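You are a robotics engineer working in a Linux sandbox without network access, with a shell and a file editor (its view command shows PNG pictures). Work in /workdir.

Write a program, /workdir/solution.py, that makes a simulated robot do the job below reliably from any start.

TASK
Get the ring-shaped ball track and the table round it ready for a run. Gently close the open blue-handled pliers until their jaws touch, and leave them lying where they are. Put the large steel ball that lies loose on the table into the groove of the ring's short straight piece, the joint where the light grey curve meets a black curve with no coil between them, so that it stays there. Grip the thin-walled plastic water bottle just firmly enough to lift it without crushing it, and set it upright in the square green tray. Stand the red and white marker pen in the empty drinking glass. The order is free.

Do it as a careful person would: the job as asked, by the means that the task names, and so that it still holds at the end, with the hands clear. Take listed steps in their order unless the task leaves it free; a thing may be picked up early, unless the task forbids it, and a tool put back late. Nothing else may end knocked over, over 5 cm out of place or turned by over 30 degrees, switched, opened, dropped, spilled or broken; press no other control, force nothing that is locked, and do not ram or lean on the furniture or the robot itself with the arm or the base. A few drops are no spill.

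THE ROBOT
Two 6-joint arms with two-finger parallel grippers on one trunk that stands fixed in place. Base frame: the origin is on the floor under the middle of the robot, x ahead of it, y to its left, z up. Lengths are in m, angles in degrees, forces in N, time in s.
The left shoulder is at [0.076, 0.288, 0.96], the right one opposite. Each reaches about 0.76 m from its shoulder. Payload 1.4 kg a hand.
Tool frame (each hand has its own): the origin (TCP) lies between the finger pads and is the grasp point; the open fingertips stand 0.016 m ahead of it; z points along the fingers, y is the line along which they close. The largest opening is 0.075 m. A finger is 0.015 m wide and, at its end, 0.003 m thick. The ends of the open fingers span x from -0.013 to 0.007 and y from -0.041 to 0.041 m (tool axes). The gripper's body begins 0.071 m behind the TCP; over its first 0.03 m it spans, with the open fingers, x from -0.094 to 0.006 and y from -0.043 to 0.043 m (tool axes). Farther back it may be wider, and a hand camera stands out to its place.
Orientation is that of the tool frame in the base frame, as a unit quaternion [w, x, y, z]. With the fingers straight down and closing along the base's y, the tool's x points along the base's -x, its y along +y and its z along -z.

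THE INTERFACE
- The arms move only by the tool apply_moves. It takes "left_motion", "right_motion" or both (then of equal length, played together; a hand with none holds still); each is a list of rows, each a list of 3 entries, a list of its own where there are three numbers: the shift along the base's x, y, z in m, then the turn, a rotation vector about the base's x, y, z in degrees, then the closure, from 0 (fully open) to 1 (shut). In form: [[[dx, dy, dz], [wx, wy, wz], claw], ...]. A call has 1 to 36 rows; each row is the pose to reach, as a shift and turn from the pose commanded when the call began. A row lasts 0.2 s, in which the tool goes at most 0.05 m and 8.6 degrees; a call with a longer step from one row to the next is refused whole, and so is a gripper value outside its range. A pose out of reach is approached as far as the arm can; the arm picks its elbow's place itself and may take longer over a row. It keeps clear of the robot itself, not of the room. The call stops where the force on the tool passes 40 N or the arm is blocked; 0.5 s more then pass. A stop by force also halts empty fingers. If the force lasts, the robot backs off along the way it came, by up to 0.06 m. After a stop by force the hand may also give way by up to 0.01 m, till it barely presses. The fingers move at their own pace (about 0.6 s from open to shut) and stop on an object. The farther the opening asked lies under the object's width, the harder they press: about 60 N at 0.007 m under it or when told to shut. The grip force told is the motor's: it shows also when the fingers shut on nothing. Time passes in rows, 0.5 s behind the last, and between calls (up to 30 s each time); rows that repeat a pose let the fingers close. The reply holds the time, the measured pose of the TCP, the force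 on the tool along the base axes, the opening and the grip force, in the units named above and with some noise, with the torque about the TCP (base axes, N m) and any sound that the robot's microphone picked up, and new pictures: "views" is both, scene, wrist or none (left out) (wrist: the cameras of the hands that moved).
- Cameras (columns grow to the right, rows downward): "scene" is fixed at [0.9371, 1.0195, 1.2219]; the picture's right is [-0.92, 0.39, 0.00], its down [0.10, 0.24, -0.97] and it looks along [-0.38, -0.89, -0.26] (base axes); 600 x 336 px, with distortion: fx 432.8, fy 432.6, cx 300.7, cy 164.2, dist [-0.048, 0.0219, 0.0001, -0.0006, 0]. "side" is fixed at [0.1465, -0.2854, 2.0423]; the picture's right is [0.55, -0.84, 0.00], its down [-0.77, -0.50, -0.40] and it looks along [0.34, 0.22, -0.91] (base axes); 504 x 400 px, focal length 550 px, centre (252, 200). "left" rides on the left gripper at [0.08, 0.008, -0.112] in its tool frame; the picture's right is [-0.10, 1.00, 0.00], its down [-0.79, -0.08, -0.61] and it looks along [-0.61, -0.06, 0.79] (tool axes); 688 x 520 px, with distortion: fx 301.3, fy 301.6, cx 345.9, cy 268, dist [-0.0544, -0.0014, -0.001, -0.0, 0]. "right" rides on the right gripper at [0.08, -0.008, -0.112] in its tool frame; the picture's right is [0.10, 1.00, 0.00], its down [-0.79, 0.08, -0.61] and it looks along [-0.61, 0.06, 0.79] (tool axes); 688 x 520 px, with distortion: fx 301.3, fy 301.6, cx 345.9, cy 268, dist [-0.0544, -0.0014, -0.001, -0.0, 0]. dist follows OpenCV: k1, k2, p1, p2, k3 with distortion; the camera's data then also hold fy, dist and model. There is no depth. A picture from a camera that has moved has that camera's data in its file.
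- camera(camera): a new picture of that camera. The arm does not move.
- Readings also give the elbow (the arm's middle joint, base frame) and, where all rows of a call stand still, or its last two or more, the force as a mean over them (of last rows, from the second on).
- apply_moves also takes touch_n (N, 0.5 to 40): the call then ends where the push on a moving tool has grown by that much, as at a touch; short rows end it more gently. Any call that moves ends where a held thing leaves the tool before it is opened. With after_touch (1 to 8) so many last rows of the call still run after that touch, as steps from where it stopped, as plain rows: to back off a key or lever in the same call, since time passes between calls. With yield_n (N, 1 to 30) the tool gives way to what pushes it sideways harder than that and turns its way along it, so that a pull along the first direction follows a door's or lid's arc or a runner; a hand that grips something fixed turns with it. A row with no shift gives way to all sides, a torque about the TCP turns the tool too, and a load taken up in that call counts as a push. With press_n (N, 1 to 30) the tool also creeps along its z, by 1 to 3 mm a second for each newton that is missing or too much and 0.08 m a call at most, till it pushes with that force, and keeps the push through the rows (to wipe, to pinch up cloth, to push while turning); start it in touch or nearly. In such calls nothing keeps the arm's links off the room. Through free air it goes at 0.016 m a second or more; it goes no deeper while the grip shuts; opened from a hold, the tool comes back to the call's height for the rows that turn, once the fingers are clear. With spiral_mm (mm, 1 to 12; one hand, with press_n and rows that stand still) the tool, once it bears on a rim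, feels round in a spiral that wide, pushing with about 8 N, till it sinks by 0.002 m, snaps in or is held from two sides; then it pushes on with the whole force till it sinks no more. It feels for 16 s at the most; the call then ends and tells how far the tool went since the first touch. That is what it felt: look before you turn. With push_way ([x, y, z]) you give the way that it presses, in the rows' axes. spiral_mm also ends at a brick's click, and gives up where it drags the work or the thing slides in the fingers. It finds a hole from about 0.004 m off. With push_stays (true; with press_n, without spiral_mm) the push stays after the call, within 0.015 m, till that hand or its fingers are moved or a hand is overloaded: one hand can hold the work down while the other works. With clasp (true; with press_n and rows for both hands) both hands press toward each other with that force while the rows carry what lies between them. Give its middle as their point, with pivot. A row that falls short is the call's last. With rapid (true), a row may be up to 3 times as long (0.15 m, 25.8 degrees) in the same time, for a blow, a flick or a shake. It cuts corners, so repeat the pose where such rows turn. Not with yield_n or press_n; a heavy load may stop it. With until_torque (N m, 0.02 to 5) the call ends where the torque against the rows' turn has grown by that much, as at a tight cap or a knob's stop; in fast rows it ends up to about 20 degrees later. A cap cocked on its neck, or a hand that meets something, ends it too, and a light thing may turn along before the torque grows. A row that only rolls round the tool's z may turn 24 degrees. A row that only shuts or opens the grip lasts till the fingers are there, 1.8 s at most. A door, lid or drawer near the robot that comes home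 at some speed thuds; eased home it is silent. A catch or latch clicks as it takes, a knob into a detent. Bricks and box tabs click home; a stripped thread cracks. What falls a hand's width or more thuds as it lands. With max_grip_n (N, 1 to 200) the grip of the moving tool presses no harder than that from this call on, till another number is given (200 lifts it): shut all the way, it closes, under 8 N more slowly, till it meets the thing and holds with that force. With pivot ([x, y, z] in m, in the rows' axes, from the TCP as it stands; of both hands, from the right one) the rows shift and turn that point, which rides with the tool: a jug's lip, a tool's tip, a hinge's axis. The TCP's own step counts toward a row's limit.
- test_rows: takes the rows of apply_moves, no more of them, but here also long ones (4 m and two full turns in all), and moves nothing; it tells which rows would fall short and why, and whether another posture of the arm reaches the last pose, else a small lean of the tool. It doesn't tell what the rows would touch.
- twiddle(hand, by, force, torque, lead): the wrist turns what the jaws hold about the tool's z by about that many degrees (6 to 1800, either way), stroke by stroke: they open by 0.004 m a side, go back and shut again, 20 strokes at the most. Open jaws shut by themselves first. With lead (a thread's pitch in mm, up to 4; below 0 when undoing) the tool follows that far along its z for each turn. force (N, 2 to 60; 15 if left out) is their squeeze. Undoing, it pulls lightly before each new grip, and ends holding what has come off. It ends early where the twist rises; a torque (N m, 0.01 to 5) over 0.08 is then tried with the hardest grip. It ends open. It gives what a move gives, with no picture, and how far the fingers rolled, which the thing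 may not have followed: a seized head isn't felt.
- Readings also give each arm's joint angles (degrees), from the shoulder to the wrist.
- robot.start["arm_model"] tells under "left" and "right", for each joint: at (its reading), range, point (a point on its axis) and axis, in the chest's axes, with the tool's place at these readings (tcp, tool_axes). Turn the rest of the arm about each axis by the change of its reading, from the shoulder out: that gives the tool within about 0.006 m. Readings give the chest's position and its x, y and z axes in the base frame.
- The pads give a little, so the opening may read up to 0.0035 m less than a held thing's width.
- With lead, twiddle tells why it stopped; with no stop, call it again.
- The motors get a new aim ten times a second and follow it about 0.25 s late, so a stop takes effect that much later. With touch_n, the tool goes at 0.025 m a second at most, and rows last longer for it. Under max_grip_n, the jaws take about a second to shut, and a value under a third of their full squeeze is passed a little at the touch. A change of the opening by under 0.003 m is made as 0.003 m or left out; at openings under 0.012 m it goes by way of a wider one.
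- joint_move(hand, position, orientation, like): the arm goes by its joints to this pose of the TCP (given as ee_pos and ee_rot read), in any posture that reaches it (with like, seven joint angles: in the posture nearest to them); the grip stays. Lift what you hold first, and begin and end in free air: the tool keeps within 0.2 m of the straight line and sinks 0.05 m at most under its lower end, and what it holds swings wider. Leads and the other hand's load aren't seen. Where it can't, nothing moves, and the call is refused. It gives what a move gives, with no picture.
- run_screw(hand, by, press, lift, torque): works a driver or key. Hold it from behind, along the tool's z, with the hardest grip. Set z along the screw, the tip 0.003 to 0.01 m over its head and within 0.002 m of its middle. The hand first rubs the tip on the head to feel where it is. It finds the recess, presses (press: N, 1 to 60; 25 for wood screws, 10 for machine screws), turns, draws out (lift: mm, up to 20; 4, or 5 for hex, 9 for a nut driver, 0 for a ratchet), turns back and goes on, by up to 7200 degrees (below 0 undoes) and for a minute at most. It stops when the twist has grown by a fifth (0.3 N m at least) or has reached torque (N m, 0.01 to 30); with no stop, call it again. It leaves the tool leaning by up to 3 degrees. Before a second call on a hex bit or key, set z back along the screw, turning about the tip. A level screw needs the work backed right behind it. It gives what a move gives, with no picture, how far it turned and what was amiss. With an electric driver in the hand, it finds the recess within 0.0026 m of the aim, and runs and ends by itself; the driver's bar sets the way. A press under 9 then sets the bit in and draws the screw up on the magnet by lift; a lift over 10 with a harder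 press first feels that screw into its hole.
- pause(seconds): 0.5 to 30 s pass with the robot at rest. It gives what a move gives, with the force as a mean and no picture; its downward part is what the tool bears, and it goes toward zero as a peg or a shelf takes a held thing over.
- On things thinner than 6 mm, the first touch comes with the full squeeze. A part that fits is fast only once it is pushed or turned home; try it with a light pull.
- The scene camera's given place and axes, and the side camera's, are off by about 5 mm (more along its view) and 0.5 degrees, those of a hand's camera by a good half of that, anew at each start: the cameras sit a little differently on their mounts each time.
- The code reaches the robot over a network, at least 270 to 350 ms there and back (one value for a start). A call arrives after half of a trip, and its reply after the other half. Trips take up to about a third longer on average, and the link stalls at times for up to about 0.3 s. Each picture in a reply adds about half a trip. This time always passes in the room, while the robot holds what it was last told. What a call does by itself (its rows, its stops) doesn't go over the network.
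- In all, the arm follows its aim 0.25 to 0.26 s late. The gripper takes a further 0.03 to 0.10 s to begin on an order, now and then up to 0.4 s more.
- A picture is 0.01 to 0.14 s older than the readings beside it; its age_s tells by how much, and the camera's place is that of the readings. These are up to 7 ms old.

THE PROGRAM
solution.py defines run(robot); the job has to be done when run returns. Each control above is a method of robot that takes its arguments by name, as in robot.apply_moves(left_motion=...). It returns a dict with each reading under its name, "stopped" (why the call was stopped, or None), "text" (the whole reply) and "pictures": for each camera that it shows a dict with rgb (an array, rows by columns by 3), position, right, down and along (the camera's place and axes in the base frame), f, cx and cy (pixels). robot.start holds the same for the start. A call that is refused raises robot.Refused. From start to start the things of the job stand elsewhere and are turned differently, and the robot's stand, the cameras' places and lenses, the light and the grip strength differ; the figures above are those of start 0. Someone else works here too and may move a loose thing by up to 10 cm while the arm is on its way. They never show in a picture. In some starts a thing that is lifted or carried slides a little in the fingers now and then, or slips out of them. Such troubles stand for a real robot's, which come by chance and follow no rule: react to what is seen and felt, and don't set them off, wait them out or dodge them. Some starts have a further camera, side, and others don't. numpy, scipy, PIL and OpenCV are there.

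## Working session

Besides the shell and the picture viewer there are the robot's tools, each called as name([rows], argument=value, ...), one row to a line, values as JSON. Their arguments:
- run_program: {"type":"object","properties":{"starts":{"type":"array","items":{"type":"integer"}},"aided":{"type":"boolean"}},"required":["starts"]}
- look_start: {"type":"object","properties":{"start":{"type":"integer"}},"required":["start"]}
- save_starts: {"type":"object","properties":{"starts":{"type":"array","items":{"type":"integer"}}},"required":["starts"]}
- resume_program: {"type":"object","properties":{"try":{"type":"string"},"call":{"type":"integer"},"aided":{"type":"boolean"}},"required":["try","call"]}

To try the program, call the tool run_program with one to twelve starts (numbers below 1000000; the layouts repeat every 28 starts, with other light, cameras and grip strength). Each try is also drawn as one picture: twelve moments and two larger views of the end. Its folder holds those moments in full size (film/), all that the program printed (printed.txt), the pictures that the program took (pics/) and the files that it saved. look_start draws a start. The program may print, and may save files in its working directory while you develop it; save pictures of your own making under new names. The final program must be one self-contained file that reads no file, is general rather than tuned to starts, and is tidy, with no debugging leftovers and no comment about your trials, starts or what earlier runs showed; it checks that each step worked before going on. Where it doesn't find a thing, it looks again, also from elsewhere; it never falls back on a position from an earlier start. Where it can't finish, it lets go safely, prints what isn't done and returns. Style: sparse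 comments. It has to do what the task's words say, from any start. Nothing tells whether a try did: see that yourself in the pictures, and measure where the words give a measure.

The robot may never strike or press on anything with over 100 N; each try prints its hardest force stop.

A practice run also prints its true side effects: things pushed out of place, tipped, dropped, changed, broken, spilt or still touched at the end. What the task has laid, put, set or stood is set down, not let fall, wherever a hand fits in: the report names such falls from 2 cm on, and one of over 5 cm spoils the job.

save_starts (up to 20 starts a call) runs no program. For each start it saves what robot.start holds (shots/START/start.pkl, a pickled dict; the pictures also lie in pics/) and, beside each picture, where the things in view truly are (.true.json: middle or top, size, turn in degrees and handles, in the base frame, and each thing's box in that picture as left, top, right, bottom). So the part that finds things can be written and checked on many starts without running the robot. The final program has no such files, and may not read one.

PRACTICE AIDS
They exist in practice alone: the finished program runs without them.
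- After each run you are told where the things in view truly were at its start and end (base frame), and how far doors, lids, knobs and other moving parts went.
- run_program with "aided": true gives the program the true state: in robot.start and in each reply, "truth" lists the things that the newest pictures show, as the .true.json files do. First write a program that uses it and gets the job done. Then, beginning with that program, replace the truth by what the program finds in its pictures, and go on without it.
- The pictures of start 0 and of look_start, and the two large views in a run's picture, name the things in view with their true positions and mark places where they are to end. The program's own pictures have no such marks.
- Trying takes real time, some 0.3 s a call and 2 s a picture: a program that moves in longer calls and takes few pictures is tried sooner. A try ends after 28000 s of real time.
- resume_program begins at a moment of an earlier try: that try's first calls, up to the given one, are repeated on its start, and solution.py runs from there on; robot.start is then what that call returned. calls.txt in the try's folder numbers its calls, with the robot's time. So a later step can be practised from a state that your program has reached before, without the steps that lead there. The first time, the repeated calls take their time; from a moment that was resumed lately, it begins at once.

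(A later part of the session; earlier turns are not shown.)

```bash
cd /workdir; cat src/e_arm.py
```

```text
# ---------------------------------------------------------------- moving the arms

FULL_GAP = 0.075
PARK = [-20, 0, 92, 76, 0, 0]
# How far a joint's command has to lead it, going down and going up (degrees); refined as the arm moves.
USUAL_LEAD = np.array([[-0.2, -0.9, -0.9, -0.4, -0.3, -0.25], [0.2, 0.7, 0.3, 0.7, 0.3, 0.25]])
GIVE = np.array([0.72, 0.72, 0.72, 5, 5, 5])  # degrees per N m


def slack(q):
    """Degrees to the nearest joint limit; below 0 where out of reach."""
    return np.nan_to_num(np.minimum(q - LOWER, UPPER - q).min(-1), nan=-99)


class Arm:
    def __init__(self, job, hand):
        self.job, self.hand = job, hand
        self.errors = ARM_USUAL
        self.command = self.joints
        self.leads = USUAL_LEAD.copy()
        self.last_way = np.zeros(6)
        self.closure = 0.0
        self.holding, self.weight, self.held_gap = None, 0.0, 0.0
        self.held = np.zeros(3), np.eye(3)
        self.picked = self.way_out = None
        self.stopped_at = []

    @property
    def joints(self):
        return from_reading(self.hand, self.job.reading[self.hand + "_joint angles"])

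    @property
    def gap(self):
        return self.job.reading[self.hand + "_finger_gap"]

    @property
    def grip(self):
        return self.job.reading[self.hand + "_grip_force"]

    @property
    def load(self):
        return moved(LOADS[self.holding], *self.held)

    @property
    def other(self):
        return self.job.arms[HANDS[self.hand == "left"]]

    def pose(self, q=None):
        return true_pose(self.hand, self.errors, self.joints if q is None else q)

    def solve(self, p, r):
        q = inverse(self.hand, p - base_shift(self.hand, self.errors), r)
        return q - joint_error(self.errors, q - self.errors[:6])

    def sag(self, q):
        """How far the command has to lead the joints for each newton that hangs on the tool."""
        rise = forward(self.hand, q[..., None, :] + 0.01 * np.eye(6))[0][..., 2] - forward(self.hand, q)[0][..., 2:]
        return GIVE * np.degrees(rise / 0.01)

    def lead(self):
        return self.command - self.joints - self.weight * self.sag(self.joints)

    def balls(self, q, on_tool):
        shift = base_shift(self.hand, self.errors)
        parts = zip((UPPER_ARM_BALLS, FOREARM_BALLS, WRIST_BALLS, on_tool), links(self.hand, q + joint_error(self.errors, q)))
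        return np.concatenate([moved(balls, p + shift, r) for balls, (p, r) in parts], -2)

    def body(self, q=None):
        return self.balls(self.joints if q is None else q, np.r_[PALM, finger_balls(self.gap), self.load])

    def obstacles(self, but=()):
        return self.job.solids(but) + [balls_solid(self.other.body() + [0, 0, 0, 0.01])]

    def line(self, start, p, r, steps=20):
        p0, r0 = self.pose(start)
        share = np.linspace(0, 1, steps)[:, None]
        return self.solve(p0 + share * (p - p0), rotmat(share * rotvec(r @ r0.T)) @ r0)

    def rate(self, p, r, away, gap, touched=()):
        """Cost of going straight from p + away to each pose; the fingers alone may come near what is touched."""
        q = self.solve(p + np.linspace(0, 1, 4)[:, None, None] * away, r)
        margin = slack(q).min(0)
        able, room = margin > 3, np.full(len(p), -1.0)
        if able.any():
            fingers = moved(finger_balls(gap), *self.pose(q[:, able]))
            solids = self.obstacles(but=("table",) + tuple(touched))
            room[able] = np.minimum(clearance(fingers, solids) + 0.003,
                                    clearance(self.balls(q[:, able], PALM), self.obstacles())).min(0)
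        cost = 3 * ramp(room, 0.025, 0.005) ** 2 + ramp(margin, 15, 3) ** 2
        # With a straight elbow or a wide swing, the joints' friction reads as a large force.
        cost += 4 * ramp(q[0, :, 2], 70, 25) ** 2 + 2 * ramp(np.abs(q[0, :, 4]), 45, 75) ** 2
        cost += sum(3 * ramp(np.abs(q - bad).max(-1).min(0), 20, 5) for bad in self.stopped_at)
        return np.where(room > 0.005, cost, np.inf)

    def route(self, goal, start=None, straight=False, safe=0.03):
        """Legs of a clear way to the goal posture; straight legs keep a load upright."""
        start = self.joints if start is None else start
        random, solids = np.random.default_rng(0), self.obstacles()
        share = random.choice([0, 0.25, 0.5, 0.75, 1], (150, 1))
        spread = random.choice([0.3, 1], (150, 1))
        if straight:
            (p0, p1), (r0, r1) = self.pose(np.array([start, goal]))
            aside = spread * np.c_[random.normal(0, 0.07, (150, 2)), random.uniform(0, 0.16, 150)]
            vias = self.solve(p0 + share * (p1 - p0) + aside,
                              turn(2, random.normal(0, 8, 150)) @ rotmat(share * rotvec(r1 @ r0.T)) @ r0)
        else:
            vias = start + share * (goal - start) + spread * random.normal([0, -15, 0, -5, 0, 0], 18, (150, 6))
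        nodes = np.r_[[start, goal], vias[slack(vias) > 3]]
        room = clearance(self.body(nodes), solids)
        keep = (room > 0.6 * safe) | (np.arange(len(nodes)) < 2)
        nodes, room = nodes[keep], room[keep]
        marks = moved(grid([0, 0.08], [0], [0, -0.2], [0]), *self.pose(nodes))
        lengths = norm(marks[:, None] - marks).max(-1) + 0.0005 * np.abs(nodes[:, None] - nodes).max(-1)
        costs, legs, share = lengths + 0.05, {}, np.linspace(0, 1, 24)
        for _ in range(200):
            before, chain = dijkstra(costs, indices=1, return_predecessors=True)[1], [0]
            if before[0] < 0:
                break
            while chain[-1] != 1:
                chain.append(before[chain[-1]])
            pairs = list(zip(chain, chain[1:]))
            if all(pair in legs for pair in pairs):
                return [legs[pair] for pair in pairs]
            for i, j in (pair for pair in pairs if pair not in legs):
                leg = self.line(nodes[i], *self.pose(nodes[j]), 24) if straight else np.linspace(nodes[i], nodes[j], 24)
                legs[i, j], legs[j, i], cost = leg, leg[::-1], np.inf
                if slack(leg[1:]).min() > -1:
                    free = clearance(self.body(leg), solids)
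                    wanted = np.minimum(room[i] + 0.2 * share * lengths[i, j], room[j] + 0.2 * (1 - share) * lengths[i, j])
                    if free.min() > min(0.01, room[i] - 0.002, room[j] - 0.002):
                        cost = costs[i, j] + 30 * max(0, np.max(np.minimum(wanted, safe) - free))
                costs[i, j] = costs[j, i] = cost
        raise NoWay(f"no clear way for the {self.hand} arm")

    def send(self, commands, closures=None, **options):
        p0, r0 = forward(self.hand, self.command)
        p, r = forward(self.hand, commands)
        closures = np.broadcast_to(self.closure if closures is None else closures, len(commands))
        rows = zip((p - p0).tolist(), np.degrees(rotvec(r @ r0.T)).tolist(), closures.tolist())
        stopped = self.job.call("apply_moves", **{self.hand + "_motion": [list(row) for row in rows]}, **options)["stopped"]
        lost, blocked = "left the tool" in str(stopped), "blocked" in str(stopped)
        self.command = self.joints if stopped else commands[-1]
        if stopped:
            self.last_way = np.zeros(6)
        if self.holding and (lost or self.gap < self.held_gap - 0.005):
            name, (p, r) = self.holding, self.pose()
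            self.unload()
            self.job.slips[name] += 1
            self.way_out = p - 0.07 * r[:, 2], r
            raise Failed(f"the {name} slipped out")
        if blocked and self.weight:  # the arm has sagged since the stop
            self.command = commands[-1] - self.weight * self.sag(self.joints)
        elif stopped and not lost:
            self.stopped_at.append(self.joints)
        if stopped and not lost:
            raise (Blocked if blocked else Failed)(f"the {self.hand} arm {stopped}")

    def follow(self, path, pace=1.0, kick=1.0):
        """Plays a path of postures, easing in and out, with the command leading the joints by their friction."""
        if slack(path[1:]).min() < -3:
            raise Failed(f"out of the {self.hand} arm's reach")
        lead, path = self.lead(), np.r_[[self.joints], path[1:]]
        change = path[-1] - path[len(path) // 2 - 1]
        way = np.sign(change) * (np.abs(change) > 0.04)
        anew = (way != 0) & ((way != self.last_way) | (np.abs(change) > 3))
        usual = np.where(way > 0, self.leads[1], self.leads[0])
        path = path + self.weight * self.sag(path) + lead
        path += kick * anew * (usual - lead) * ramp(np.linspace(0, 1, len(path)), 0, 0.4)[:, None]
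        p, r = forward(self.hand, path)
        turned = np.degrees(norm(rotvec(r[1:] @ inverted(r[:-1]))))
        steps = np.max([norm(np.diff(p, axis=0)) / 0.042, turned / 6.5, np.abs(np.diff(path, axis=0)).max(1) / 8], 0)
        progress = np.r_[0, np.cumsum(steps / pace + 1e-6)]
        pieces = int(np.ceil(progress[-1] / 16))
        t = np.linspace(0, 1, int(1.5 * progress[-1] / pieces) + 3)[1:]
        for piece in range(pieces):
            marks = (piece + t * t * (3 - 2 * t)) * progress[-1] / pieces
            self.send(np.stack([np.interp(marks, progress, joint) for joint in path.T], 1))
        self.last_way = np.where(way != 0, way, self.last_way)
        return way * (np.abs(change) > 1)

    def glide(self, path, pace=1.0):
        """Follows a path through free air; an empty hand learns the joints' friction from it."""
        way = self.follow(path, pace) * (self.holding is None)
        for row, sign in enumerate((-1, 1)):
            self.leads[row] += 0.5 * (way == sign) * (np.clip(self.lead(), -2.5, 2.5) - self.leads[row])

    def travel(self, goal, pace=1.0, **options):
        if np.abs(goal - self.joints).max() > 1.5:
            for leg in self.route(goal, **options):
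                self.glide(leg, pace)

    def approach(self, p, r, **options):
        """Goes to a pose in free air, to which the hand returns when it backs out."""
        self.way_out = None
        self.travel(self.solve(p, r), **options)
        self.way_out = p, r

    def back_out(self):
        way_out, self.way_out = self.way_out, None
        if way_out:
            self.slide(*way_out, 0.3)

    def hold(self, name):
        """Notes how a thing that the fingers have closed on, and so centred, sits in the hand."""
        self.holding, self.held_gap, self.picked = name, self.gap, self.job.things.pop(name)
        p, r = self.pose()
        self.held = r.T @ (self.picked.at - p), r.T @ turn(2, self.picked.yaw)
        self.held[0][1] -= self.load[:, 1].mean()

    def carried(self):
        p, r = self.pose()
        return p + r @ self.held[0], r @ self.held[1]

    def placing(self, at, axes):
        """Tool poses that give the held thing these poses."""
        r = axes @ self.held[1].T
        return at - r @ self.held[0], r

    def unload(self):
        if self.holding:
            at, axes = self.carried()
            self.job.things[self.holding] = Thing(np.r_[at[:2], self.job.calibration.table], bearing(axes[:, 0]))
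        self.holding, self.weight = None, 0.0

    def hand_over(self):
        """Leaves the weight to what the held thing stands on."""
        weight, self.weight = self.weight, 0.0
        self.send(np.linspace(self.command, self.command - weight * self.sag(self.joints), 13)[1:])

    def slide(self, p, r, pace=0.4):
        self.follow(self.line(self.joints, p, r), pace)

    def reach(self, p, r, within=0.0015, pace=0.4):
        """Goes straight to a pose, and corrects what friction leaves over."""
        self.slide(p, r, pace)
        for n in range(6):
            self.rest()
            if norm(self.pose()[0] - p) < within * (1 + n / 4):
                break
            self.follow(self.line(self.joints, p, r, 4), 0.3, kick=0.85 ** (n + 1))

    def lower(self, p, r, within=0.0012, tries=4):
        """Comes down to a pose at which something may touch, without forcing it."""
        with suppress(Blocked):
            for n in range(tries):
                self.follow(self.line(self.joints, p, r, 8), 0.15, kick=1.0 if n == 0 else 0.5)
                self.rest()
                if self.pose()[0][2] - p[2] < within:
                    break

    def rest(self):
        for _ in range(5):
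            before = np.array(self.job.reading[self.hand + "_ee_pos"])
            if norm(self.job.call("pause", seconds=0.5)[self.hand + "_ee_pos"] - before) < 0.0006:
                break

    def park(self):
        q = mirrored(self.hand, PARK)
        if self.job.calibration:
            self.errors = self.job.calibration.errors[self.hand]
            self.travel(q)
        else:
            self.glide(np.linspace(self.joints, q, 24))
        p, r = forward(self.hand, q)
        x, y, z, w = Rotation.from_matrix(r).as_quat().tolist()
        self.job.call("joint_move", hand=self.hand, position=p.tolist(), orientation=[w, x, y, z], like=to_reading(self.hand, q))
        self.command = q
        if self.closure:
            self.open()

    def open(self, gap=FULL_GAP, rows=2, **options):
        if self.weight:
            self.hand_over()
        self.unload()
        self.closure = max(0.0, 1 - gap / FULL_GAP)
        closures = np.linspace(1 - self.gap / FULL_GAP, self.closure, rows + 1)[1:]
        self.send(np.tile(self.command, (rows, 1)), np.clip(closures, 0, 1), **options)

    def squeeze(self, force):
        self.closure = 1.0
        for _ in range(6):
            before = self.gap
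            self.send(np.tile(self.command, (4, 1)), max_grip_n=force)
            if abs(before - self.gap) < 0.0005:
                break

    def look(self, at_load=False):
        """A picture; unless it is meant to show what the other hand holds, that counts as hiding the scene."""
        self.rest()
        picture = self.job.robot.camera(camera=self.hand)["pictures"][self.hand]
        other = self.other.body()
        view = View(self.hand, picture, self.job.reading, other[:len(other) - at_load * len(self.other.load)])
        if self.job.calibration:
            self.job.calibration.locate(view)
            self.errors = view.errors
        return view

    def aim(self, points, elevation, unlike=(), clear_of=()):
        """Takes the camera to where it sees all the points, from a side unlike that of the given views."""
        points = np.array(points)
        target = points.mean(0)
        heading, tilt, roll, distance = grid(range(0, 360, 20), range(5, 70, 12), range(0, 360, 30), (0.25, 0.32, 0.42, 0.55)).T
        r = tool_axes(heading, tilt, roll)
        eyes = target - distance[:, None] * (r @ unit(np.array([-0.27, 0, 1])))
        q = self.solve(eyes - r @ CAMERA_AT[self.hand], r)
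        q, eyes, r = (values[slack(q) > 5] for values in (q, eyes, r))
        rays = unit(points - eyes[:, None])
        seen = rays @ r
        off_picture = ramp(np.abs(seen[..., 0] + 0.26), 0.2, 0.32) + ramp(np.abs(seen[..., 1]), 0.45, 0.65)
        sights = np.linspace(eyes[:, None], points - 0.05 * rays, 10, axis=2)
        in_the_way = [balls_solid(balls.reshape(-1, 4)) for balls in clear_of]
        opaque = in_the_way + self.job.solids(but=set(self.job.things) - {"bottle"} | {"table"})
        in_sight = np.min([solid(sights).min(-1) for solid in opaque + [balls_solid(self.other.body())]], 0)
        cost = np.mean(9 * off_picture + 5 * ramp(in_sight, 0.025, -0.005), 1) + 2 * norm(eyes - target)
        cost += ((np.degrees(np.arcsin(unit(eyes - target)[:, 2])) - elevation) / 15) ** 2
        cost += 0.002 * np.abs(q - self.joints).max(-1)
        for view in unlike:
            cost += 2 * ramp(norm(unit(eyes - target) - unit(view.at - target)), 0.6, 0)
        solids = self.obstacles() + in_the_way
        for k in np.argsort(cost):
            if clearance(self.body(q[k]), solids) > 0.04:
                return self.travel(q[k])
        raise NoWay(f"no viewpoint for the {self.hand} camera")
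```

```bash
cd /workdir; cat src/f_job.py
```

```text
# ---------------------------------------------------------------- the scene

OVERVIEW = [[48, 43, 49, 51, -33, 105], [21, 34, 56, 64, 23, -95]]
SURVEY = [[60, 5, 86, 81, -48, 86], OVERVIEW[0], [12, 22, 69, 47, 9, 107], [30, 0, 95, 65, 0, 0],
          [35, 30, 60, 75, 0, -45], OVERVIEW[1], [9, -10, 121, 11, 28, -107]]
TRUNK = post(np.array([0, -0.4, 0]), np.array([0, 0.4, 0]), 0.12, 0.88)
PLACED = {"pen": ("standing pen", "glass", find_standing_pen), "ball": ("seated ball", "ring", find_seated_ball)}


class Job:
    def __init__(self, robot):
        self.robot, self.reading = robot, robot.start
        self.calibration, self.things = None, {}
        self.on_table, self.doubted, self.slips = [], {}, Counter()
        self.arms = {hand: Arm(self, hand) for hand in HANDS}

    def call(self, name, **arguments):
        try:
            self.reading = getattr(self.robot, name)(**arguments)
        except self.robot.Refused as refusal:
            raise Failed(f"{name} was refused: {refusal}")
        return self.reading

    def thing(self, name):
        if name not in self.things:
            raise NoWay(f"no {name} in sight")
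        return self.things[name]

    def solids(self, but=()):
        table = [] if "table" in but else [lambda points: points[..., 2] - self.calibration.table]
        return table + [TRUNK] + [solid for name, thing in self.things.items() if name not in but
                                  for solid in solids_of(name, thing)]

    def pictures_from(self, postures):
        views = []
        for arm in self.arms.values():
            arm.park()
        for arm in self.arms.values():
            for q in postures:
                arm.glide(np.linspace(arm.joints, mirrored(arm.hand, q), 24))
                views.append(arm.look())
            arm.glide(np.linspace(arm.joints, mirrored(arm.hand, PARK), 24))
        return views

    def calibrate(self):
        for _ in range(3):
            self.calibration = None
            self.calibration = Calibration(self.pictures_from(SURVEY))
            if self.calibration.support > 400:
                break

    def look_round(self):
        """Finds all things anew, from further viewpoints if some are missing."""
        self.things = {}
        for postures in (OVERVIEW, SURVEY[2:5:2], SURVEY[::3]):
            views = self.pictures_from(postures)
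            if all([self.look_for(name, views) for name in KINDS]):
                break

    def look_for(self, name, views):
        placed, holder, find_placed = PLACED.get(name, (name, None, None))
        if name in self.things or placed in self.things:
            return True
        if holder in self.things and (thing := find_placed(views, self.things[holder])):
            self.things[placed] = thing
            return True

        def free(points):
            return np.min([solid(points + 0.004 * UP) for solid in self.solids(but=["table"])], 0) > 0.005

        thing = find(name, views, np.array([0.6, 0, self.calibration.table]), 0.33, free if name == "ball" else None)
        if thing:
            self.things[name] = thing
            self.on_table.append(thing.at[:2])
        return bool(thing)

    def doubt(self, name):
        """Whether a thing that does not show may have been moved; not so where it was missed and then found again."""
        at, before = self.thing(name).at, self.doubted.get(name, np.inf)
        self.doubted[name] = at
        return norm(at - before) > 0.01

    def confirm(self, name, view, p, r):
        """Finds a thing anew near its known place, and moves a pose along with it."""
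        old = self.thing(name)
        new = find_close(name, view, old)
        if not new and self.doubt(name):
            raise Failed(f"no {name} at the known place")
        new = self.things[name] = new or old
        turned = turn(2, new.yaw - old.yaw)
        return new.at + turned @ (p - old.at), turned @ r

    def find_again(self, name, watcher):
        """Looks from two sides for a thing that someone has moved."""
        old, views = self.thing(name), []
        for _ in range(2):
            watcher.aim(old.at + np.c_[circle(0.12, 4), np.full(4, 0.04)], 58, unlike=views)
            views.append(watcher.look())
        new = find(name, views, old.at, 0.13)
        if not new:
            raise Failed(f"lost sight of the {name}")
        self.things[name] = new


# ---------------------------------------------------------------- picking up and putting down

HOVER = 0.06
CARRY = 0.045
SPARE = 0.018


def cheapest(costs, what):
    if not np.isfinite(costs).any():
        raise NoWay(f"no way to {what}")
    return np.unravel_index(np.argmin(costs), np.shape(costs))


def over_table(job, centre, r, gap):
    """Tool positions that have a point between the fingers and the fingertips just over the table."""
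    tips = grid([-0.008, 0.007], [-gap / 2 - 0.003, gap / 2 + 0.003], [0.016])
    depth = (centre[..., 2] + (r[..., 2, :] @ tips.T).min(-1) - job.calibration.table - 0.002) / r[..., 2, 2]
    return centre - depth[..., None] * r[..., 2]


def rate_grips(arm, name, centre, r, width):
    return arm.rate(over_table(arm.job, centre, r, width + SPARE), r, HOVER * UP, width + SPARE, [name])


def come_down(arm, name, centre, r, width):
    """Brings the open fingers down round a point of a thing on the table, after a close look at it."""
    job, gap = arm.job, width + SPARE
    arm.open(gap)
    arm.approach(over_table(job, centre, r, gap) + HOVER * UP, r)
    centre, r = job.confirm(name, arm.look(), centre, r)
    p = over_table(job, centre, r, gap)
    arm.reach(p + 0.022 * UP, r)
    arm.lower(p, r)
    return centre, r


def pick_up(arm, name, centre, r, width):
    centre, r = come_down(arm, name, centre, r, width)
    arm.open(width + 0.006)
    arm.lower(over_table(arm.job, centre, r, width + 0.006), r)
    arm.squeeze(25)
    if not width - 0.005 < arm.gap < width + 0.004:
        raise Failed(f"the fingers missed the {name}")
    # The thing lines up with the pads; its x is taken toward the camera's side.
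    r = arm.pose()[1]
    arm.job.thing(name).yaw = bearing(np.cross(UP, r[:, 1]))
    arm.hold(name)
    arm.back_out()


def free_places(job, name, thing):
    """Places and turns at which a thing would lie free, among the places where things have been seen."""
    x, y, spin = grid(np.linspace(-0.24, 0.24, 17), np.linspace(-0.24, 0.24, 17), range(-180, 180, 15)).T
    at, yaw = thing.at + np.c_[x, y, 0 * x], thing.yaw + spin
    balls = moved(LOADS[name], at, turn(2, yaw))
    effort = 3 * np.hypot(x, y) + np.abs(spin) / 180
    among = Delaunay(job.on_table, qhull_options="QJ").find_simplex(balls[..., :2]).min(1) >= 0
    keep = np.flatnonzero(among | (effort < 0.01))
    room = clearance(balls[keep], job.solids(but=["table", name]))
    keep, room = keep[room > 0.005], room[room > 0.005]
    return at[keep], yaw[keep], effort[keep] + ramp(room, 0.025, 0.005)


def way_back(r):
    return -0.07 * unit(r[..., 2] * [1, 1, 0])


def put_down(arm, at, yaw, cost):
    """Sets the held thing down at the best of these places."""
    bottle, gap = arm.holding == "bottle", min(arm.gap + 0.014, FULL_GAP)
    p, r = arm.placing(at, turn(2, yaw))
    k, = cheapest(cost + arm.rate(p, r, way_back(r) if bottle else HOVER * UP, gap), f"put the {arm.holding} down")
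    p, r = p[k], r[k]
    if bottle:
        arm.approach(p + CARRY * UP, r, pace=0.35, straight=True, safe=0.015)
        arm.way_out = p + way_back(r), r
    else:
        arm.approach(p + HOVER * UP, r)
    with suppress(Blocked):
        arm.reach(p + 0.015 * UP, r, within=0.004, pace=0.2)
    arm.lower(p, r, within=0.002, tries=2)
    arm.open(gap, rows=4)
    arm.back_out()


def let_go(job):
    """Frees both hands after a mishap and takes them back."""
    for arm in job.arms.values():
        with suppress(Failed):
            if arm.holding:
                arm.back_out()
                put_down(arm, *free_places(job, arm.holding, arm.picked))
        with suppress(Failed):
            arm.open(arm.gap + 0.02, rows=4)
            arm.back_out()
    go_back(job)


def go_back(job):
    for arm in 2 * list(job.arms.values()):
        with suppress(NoWay):
            arm.errors = job.calibration.errors[arm.hand]
            arm.travel(mirrored(arm.hand, PARK))
```

```bash
cd /workdir; cat src/g_tasks.py
```

```text
# ---------------------------------------------------------------- the pliers

def pliers_shut(job):
    return "pliers" in job.things and job.things["pliers"].opening <= 2


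def close_pliers(job):
    """Pinches the jaws: squeezing the slanted handles would drive the pliers out of their place."""
    pliers, arms = job.thing("pliers"), list(job.arms.values())
    around, tilt = grid((0, 180), range(-30, 45, 5)).T
    r = tool_axes(pliers.yaw + around, tilt)
    centre, width = pliers.point(0.024, 0, 0.005), 0.02
    costs = [rate_grips(arm, "pliers", centre, r, width) + np.abs(tilt) / 30 + around / 360 for arm in arms]
    hand, k = cheapest(costs, "reach the pliers")
    arm = arms[hand]
    come_down(arm, "pliers", centre, r[k], width)
    arm.open(0.0125, rows=8, max_grip_n=7)
    for gap in np.linspace(0.0095, 0.0055, 5):
        arm.open(gap)
        arm.rest()
        if arm.grip > 3 and arm.gap < 0.0115:
            break
    arm.open(arm.gap + 0.016, rows=4)
    arm.back_out()


# ---------------------------------------------------------------- the ball

def ball_seated(job):
    return "seated ball" in job.things


def seat_ball(job):
    ball, ring, arms = job.thing("ball"), job.thing("ring"), list(job.arms.values())
    width = 2 * BALL_RADIUS
    around, tilt, lean = grid((0, 180), range(-20, 50, 5), (15, 20, 25, 30)).T
    # The groove opens toward the inside of the ring, and the hand leans the same way.
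    over_groove = turn(2, ring.yaw) @ turn(0, -lean) @ tool_axes(around, tilt)
    mouth = ring.point(0, 0.002, 0.069)
    release = [arm.rate(mouth - 0.009 * over_groove[..., 2], over_groove, 0.04 * UP, width + 0.008, ["ring"])
               + np.abs(tilt) / 40 + np.abs(lean - 25) / 20 for arm in arms]
    heading, tilt, roll = grid(range(-90, 91, 15), range(0, 50, 5), range(-90, 91, 15)).T
    r = tool_axes(heading, tilt, roll)
    centre = ball.point(0, 0, BALL_RADIUS)
    costs = [rate_grips(arm, "ball", centre, r, width) + tilt / 30 + 5 * np.abs(r[:, 2, 1]) + np.abs(roll) / 300 + cost.min()
             for arm, cost in zip(arms, release)]
    hand, k = cheapest(costs, "bring the ball to the groove")
    arm = arms[hand]
    pick_up(arm, "ball", centre, r[k], width)
    r = over_groove[release[hand].argmin()]
    p = mouth - r @ arm.load[0, :3]
    arm.approach(p + 0.04 * UP, r)
    arm.look()  # refits the arm's errors for this posture
    arm.reach(p + 0.008 * UP, r)
    arm.lower(p, r)
    arm.open(width + 0.008, rows=4)
    arm.rest()
    arm.back_out()


# ---------------------------------------------------------------- the bottle

BOTTLE_WEIGHT = 3.1
BOTTLE_FORCE = 6


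def bottle_in_tray(job):
    bottle, tray = job.things.get("bottle"), job.things.get("tray")
    return bool(bottle and tray) and np.abs((bottle.at - tray.at) @ turn(2, tray.yaw)).max() < 0.021


def rate_in_tray(arm, p, r):
    return np.maximum(*(arm.rate(p, r, away, FULL_GAP, ["bottle"]) for away in (way_back(r), CARRY * UP)))


def plan_bottle(job):
    """The arm, and its poses at the bottle and at the tray."""
    bottle, tray = job.thing("bottle"), job.thing("tray")
    heading, tilt, height, depth = grid(range(-90, 91, 5), (70, 75, 80, 85), (0.1, 0.112), (-0.008, 0, 0.005, 0.01)).T
    r = tool_axes(heading, tilt)
    p = bottle.at + height[:, None] * UP - depth[:, None] * r[..., 2]
    cost = 40 * (depth + 0.008) + 2 * (depth > 0.008) + np.abs(tilt - 80) / 20 + 20 * (height - 0.1)
    spin, plans = turn(2, np.arange(-90, 91, 5)), []
    for arm in job.arms.values():
        costs = arm.rate(p, r, way_back(r), FULL_GAP, ["bottle"]) + cost
        for k in np.argsort(costs)[:min(30, np.isfinite(costs).sum())]:
            p1, r1 = tray.at + spin @ (p[k] - bottle.at), spin @ r[k]
            total = costs[k] + rate_in_tray(arm, p1, r1) + norm(r1[..., 2] - r[k][:, 2]) / 2
            plans.append((total.min(), arm, p[k], r[k], p1[total.argmin()], r1[total.argmin()]))
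    k, = cheapest([plan[0] for plan in plans], "bring the bottle to the tray")
    return plans[k][1:]


def beside_lid(job, view):
    """How far the bottle stands beside its known place, across the line of sight."""
    lid = job.thing("bottle").point(0, 0, LID_HEIGHT)
    ray = lid_ray(view, lid, 0.016)
    if ray is None:
        if evidence([view], yellow, [lid[None, None]]).item() < 0 and job.doubt("bottle"):
            raise Failed("no bottle at the known place")
        return np.zeros(3)
    across = unit(np.cross(ray, UP))
    return across * ((view.at - lid) @ across)


def bottle_slid(arm, view):
    """Tells by its lid whether the bottle has slid down in the fingers, and notes how it sits now."""
    at, axes = arm.carried()
    lid = at + LID_HEIGHT * axes[:, 2]
    ray = lid_ray(view, lid, 0.04)
    if ray is None:
        return False
    across = UP - ray * ray[2]
    drop = (lid - view.at) @ across / across[2]
    if drop > 0.011:
        arm.held = arm.held[0] - drop * arm.held[1][:, 2], arm.held[1]
    return drop > 0.011


def grip_bottle(job):
    arm, p, r, p1, r1 = plan_bottle(job)
    bottle, tray, watcher = job.thing("bottle"), job.thing("tray"), arm.other
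    arm.approach(p + way_back(r), r)
    way = arm.line(arm.solve(p + CARRY * UP, r), p1 + CARRY * UP, r1, 5)
    swept = arm.balls(way[slack(way) > 0], np.r_[PALM, moved(LOADS["bottle"], r.T @ (bottle.at - p), r.T)])
    watcher.aim([bottle.point(0, 0, BOTTLE_TOP + CARRY), tray.point(0, 0, BOTTLE_TOP + CARRY), tray.at], 33, clear_of=[swept])
    aside = beside_lid(job, arm.look())
    bottle.at, p = bottle.at + aside, p + aside
    for share in (0.65, 0.3, 0):
        beside_lid(job, watcher.look())
        arm.reach(p + share * way_back(r), r, within=0.002, pace=0.2)
    arm.squeeze(BOTTLE_FORCE)
    if not 2 * BOTTLE_RADIUS - 0.01 < arm.gap < 2 * BOTTLE_RADIUS + 0.004:
        raise Failed("the fingers missed the bottle")
    if job.slips["bottle"]:
        arm.squeeze(BOTTLE_FORCE + 2 * min(job.slips["bottle"], 3))
    arm.hold("bottle")
    arm.way_out = None
    return arm


def lift_bottle(arm):
    """Lifts it to carrying height; away from the tray, the hand also draws back a little, which eases the arm."""
    job, (at, axes) = arm.job, arm.carried()
    p, r = arm.placing(np.r_[at[:2], job.calibration.table + CARRY], turn(2, bearing(axes[:, 0])))
    arm.weight = BOTTLE_WEIGHT
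    if p[2] - arm.pose()[0][2] > 0.01:
        arm.slide(p + 0.25 * way_back(r) * (norm(at - job.thing("tray").at) > 0.07), r, 0.2)


def bottle_to_tray(arm):
    """Brings the bottle down into the tray; returns the hand's pose there, or None if it has to start over."""
    job, watcher, tray = arm.job, arm.other, arm.job.thing("tray")
    lift_bottle(arm)
    if bottle_slid(arm, watcher.look()):
        return None
    p, r = arm.placing(tray.point(0, 0, 0.002), turn(2, np.arange(-180, 180, 5)))
    k, = cheapest(rate_in_tray(arm, p, r) + norm(r[..., 2] - arm.pose()[1][:, 2]) / 2, "reach the tray")
    p, r = p[k], r[k]
    arm.travel(arm.solve(p + CARRY * UP, r), pace=0.35, straight=True, safe=0.015)
    view = watcher.look()
    if bottle_slid(arm, view):
        return None
    if not tray_in_place(view, tray) and job.doubt("tray"):
        return job.find_again("tray", watcher)
    with suppress(Blocked):
        arm.reach(p + 0.028 * UP, r, within=0.003, pace=0.2)
        arm.lower(p, r, within=0.004, tries=2)
    arm.hand_over()
    arm.rest()
    return (p, r) if arm.pose()[0][2] - p[2] < 0.011 and norm((arm.pose()[0] - p)[:2]) < 0.02 else None


def move_bottle(job):
    arm = grip_bottle(job)
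    for _ in range(6):
        with suppress(Blocked):
            if pose := bottle_to_tray(arm):
                break
    else:
        raise Failed("the bottle does not come to stand in the tray")
    arm.open(rows=4)
    arm.rest()
    arm.slide(arm.pose()[0] + way_back(pose[1]), pose[1], 0.3)


# ---------------------------------------------------------------- the pen

PEN_WIDTH = 2 * PEN_RADIUS
PEN_FOOT = np.array([PEN_HALF, 0, PEN_RADIUS])


def pen_standing(job):
    return "standing pen" in job.things


def pen_grips(at, yaw, reach, pitch, lean):
    """The point to grip and the tool's axes, so far from the end that yaw points to."""
    centre = at + PEN_RADIUS * UP + np.asarray(PEN_HALF - reach)[..., None] * level(yaw)
    return centre, turn(2, yaw) @ turn(0, lean) @ tool_axes(180, pitch)


def in_glass(arm, foot, axes):
    """The best tool pose, its way out and its cost, for standing the pen on its foot (in the tool frame)."""
    heading, ahead, aside = grid(range(-90, 91, 10), (-10, 0, 8, 15, 22), (-12, 0, 12)).T
    standing = turn(2, heading) @ turn(1, ahead) @ turn(0, aside)
    along, r = standing[..., 2], standing @ turn(2, 180) @ turn(1, 90) @ axes.T
    p = arm.job.thing("glass").point(0, 0, GLASS_FLOOR) - 0.04 * along * [1, 1, 0] - r @ foot
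    away = 0.115 * unit(along + UP)
    costs = arm.rate(p, r, away, 0.04) + np.abs(ahead - 10) / 20 + np.abs(aside) / 15
    return (values[costs.argmin()] for values in (p, r, away, costs))


def rate_pen(arm, at, yaw, reach, pitch, lean=0):
    """Cost of taking the pen with each of these grips and standing it in the glass."""
    onward = np.zeros(len(yaw))
    for hold in np.unique(np.c_[reach, pitch], axis=0):
        axes = tool_axes(180, hold[1]).T
        *_, onward[(reach == hold[0]) & (pitch == hold[1])] = in_glass(arm, 0.01 * UP + hold[0] * axes[:, 0], axes)
    cost = rate_grips(arm, "pen", *pen_grips(at, yaw, reach, pitch, lean), PEN_WIDTH)
    return cost + onward + np.abs(pitch) / 40 + np.abs(lean) / 12 + 10 * (reach - 0.095)


def turn_pen(job, least):
    """Lays the pen down where it is easier to take by its end; False if no place makes it cost less than least."""
    pen, arms = job.thing("pen"), list(job.arms.values())
    at, yaw, effort = free_places(job, "pen", pen)
    reach, pitch = np.full(len(yaw), 0.108), np.zeros(len(yaw))
    later = np.min([rate_pen(arm, at, yaw + end, reach, pitch + more) for arm in arms for end in (0, 180) for more in (0, 15)], 0)
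    good = np.argsort(later + effort / 2)[:min(300, np.sum(later < least))]
    at, yaw, later = at[good], yaw[good], later[good] + effort[good] / 2
    end, reach, pitch, lean = grid((0, 180), (0.05, 0.068, 0.086), range(-45, 46, 15), range(-45, 46, 15)).T
    centre, r = pen_grips(pen.at, pen.yaw + end, reach, pitch, lean)
    costs = np.array([rate_grips(arm, "pen", centre, r, PEN_WIDTH) + np.abs(pitch) / 40 + np.abs(lean) / 20
                      + 20 * np.abs(reach - PEN_HALF) for arm in arms])
    totals = np.full(costs.shape, np.inf)
    for hand, k in zip(*np.unravel_index(np.argsort(costs, None)[:30], costs.shape)):
        there = pen_grips(at, yaw + end[k], reach[k], pitch[k], lean[k])
        totals[hand, k] = costs[hand, k] + np.min(later + rate_grips(arms[hand], "pen", *there, PEN_WIDTH), initial=np.inf)
    if totals.min() == np.inf:
        return False
    hand, k = cheapest(totals, "turn the pen")
    pick_up(arms[hand], "pen", centre[k], r[k], PEN_WIDTH)
    put_down(arms[hand], at, yaw + end[k], later)
    return True


def pen_slid(arm, view):
    """Tells whether the pen has turned in the fingers by more than a picture's error, and notes how it sits now."""
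    along, aside, angle = grid(np.linspace(-0.012, 0.024, 10), np.linspace(-0.009, 0.009, 7), range(-45, 46, 3)).T
    (at, axes), (p, r), spin = arm.held, arm.pose(), turn(1, angle)
    middles = np.einsum("nij,nj->ni", spin, at + PEN_RADIUS * axes[:, 2] + along[:, None] * axes[:, 0])
    lengthwise = spin @ axes[:, 0] @ r.T
    scores = pen_scores([view], p + middles @ r.T + aside[:, None] * unit(np.cross(lengthwise, p - view.at)), lengthwise)
    if scores.max() < max(0.3, scores[np.abs(angle) < 8].max() + 0.12):
        return False
    arm.held = spin[scores.argmax()] @ at, spin[scores.argmax()] @ axes
    return True


def stand_pen(job):
    pen, arms = job.thing("pen"), list(job.arms.values())
    end, reach, pitch, lean = grid((0, 180), (0.095, 0.108, 0.12), range(-30, 41, 10), range(-20, 21, 10)).T
    costs = np.array([rate_pen(arm, pen.at, pen.yaw + end, reach, pitch, lean) for arm in arms])
    if costs.min() > 4 and turn_pen(job, costs.min() - 1.5):
        return
    hand, k = cheapest(costs, "bring the pen to the glass")
    arm, watcher = arms[hand], arms[hand].other
    pick_up(arm, "pen", *pen_grips(pen.at, pen.yaw + end[k], reach[k], pitch[k], lean[k]), PEN_WIDTH)
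    for _ in range(4):
        glass = job.thing("glass")
        p, r, away, cost = in_glass(arm, arm.held[0] + arm.held[1] @ PEN_FOOT, arm.held[1])
        cheapest([cost], "reach the glass")
        arm.approach(p + away, r)
        rim = glass.at + np.c_[circle(GLASS_RADIUS, 3), np.full(3, GLASS_TOP)]
        watcher.aim(np.r_[rim, [glass.point(0, 0, 0.25)]], 48, clear_of=[arm.body(arm.solve(p, r))])
        arm.look()  # refits the arm's errors for this posture
        arm.reach(p + 0.95 * away, r, within=0.003)
        view = watcher.look(at_load=True)
        if pen_slid(arm, view):
            continue
        try:
            p, r = job.confirm("glass", view, p, r)
            break
        except Failed:
            job.find_again("glass", watcher)
    else:
        raise Failed("the pen does not come over the glass")
    arm.reach(p + 0.8 * away, r, within=0.003)
    arm.slide(p + 0.1 * away, r, 0.3)
    arm.lower(p, r, within=0.003, tries=2)
    if arm.pose()[0][2] - p[2] > 0.035:
        raise Failed("the pen does not go into the glass")
    arm.open(0.045, rows=5)
    arm.rest()
    arm.back_out()
    if standing := find_standing_pen([watcher.look()], job.thing("glass")):
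        job.things["standing pen"] = standing


# ---------------------------------------------------------------- the job

STEPS = {
    "close the pliers": (pliers_shut, close_pliers),
    "put the ball in the groove": (ball_seated, seat_ball),
    "set the bottle in the tray": (bottle_in_tray, move_bottle),
    "stand the pen in the glass": (pen_standing, stand_pen),
}
MOST_TRIES = 6


def undone(job):
    return [step for step, (done, _) in STEPS.items() if not done(job)]


def run(robot):
    job, tries = Job(robot), Counter()
    try:
        job.calibrate()
        job.look_round()
        while steps := [step for step in undone(job) if tries[step] < MOST_TRIES]:
            # A step that does not work waits for the others, which may clear its way.
            step = min(steps, key=lambda step: tries[step] // 2)
            tries[step] += 1
            try:
                STEPS[step][1](job)
                go_back(job)
            except Failed as failure:
                print(f"{step}: {failure}")
                tries[step] += isinstance(failure, NoWay)
                let_go(job)
            job.look_round()
    except Failed as failure:
        print(f"giving up: {failure}")
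    print("not done: " + ", ".join(undone(job)) if undone(job) else "all done")
```

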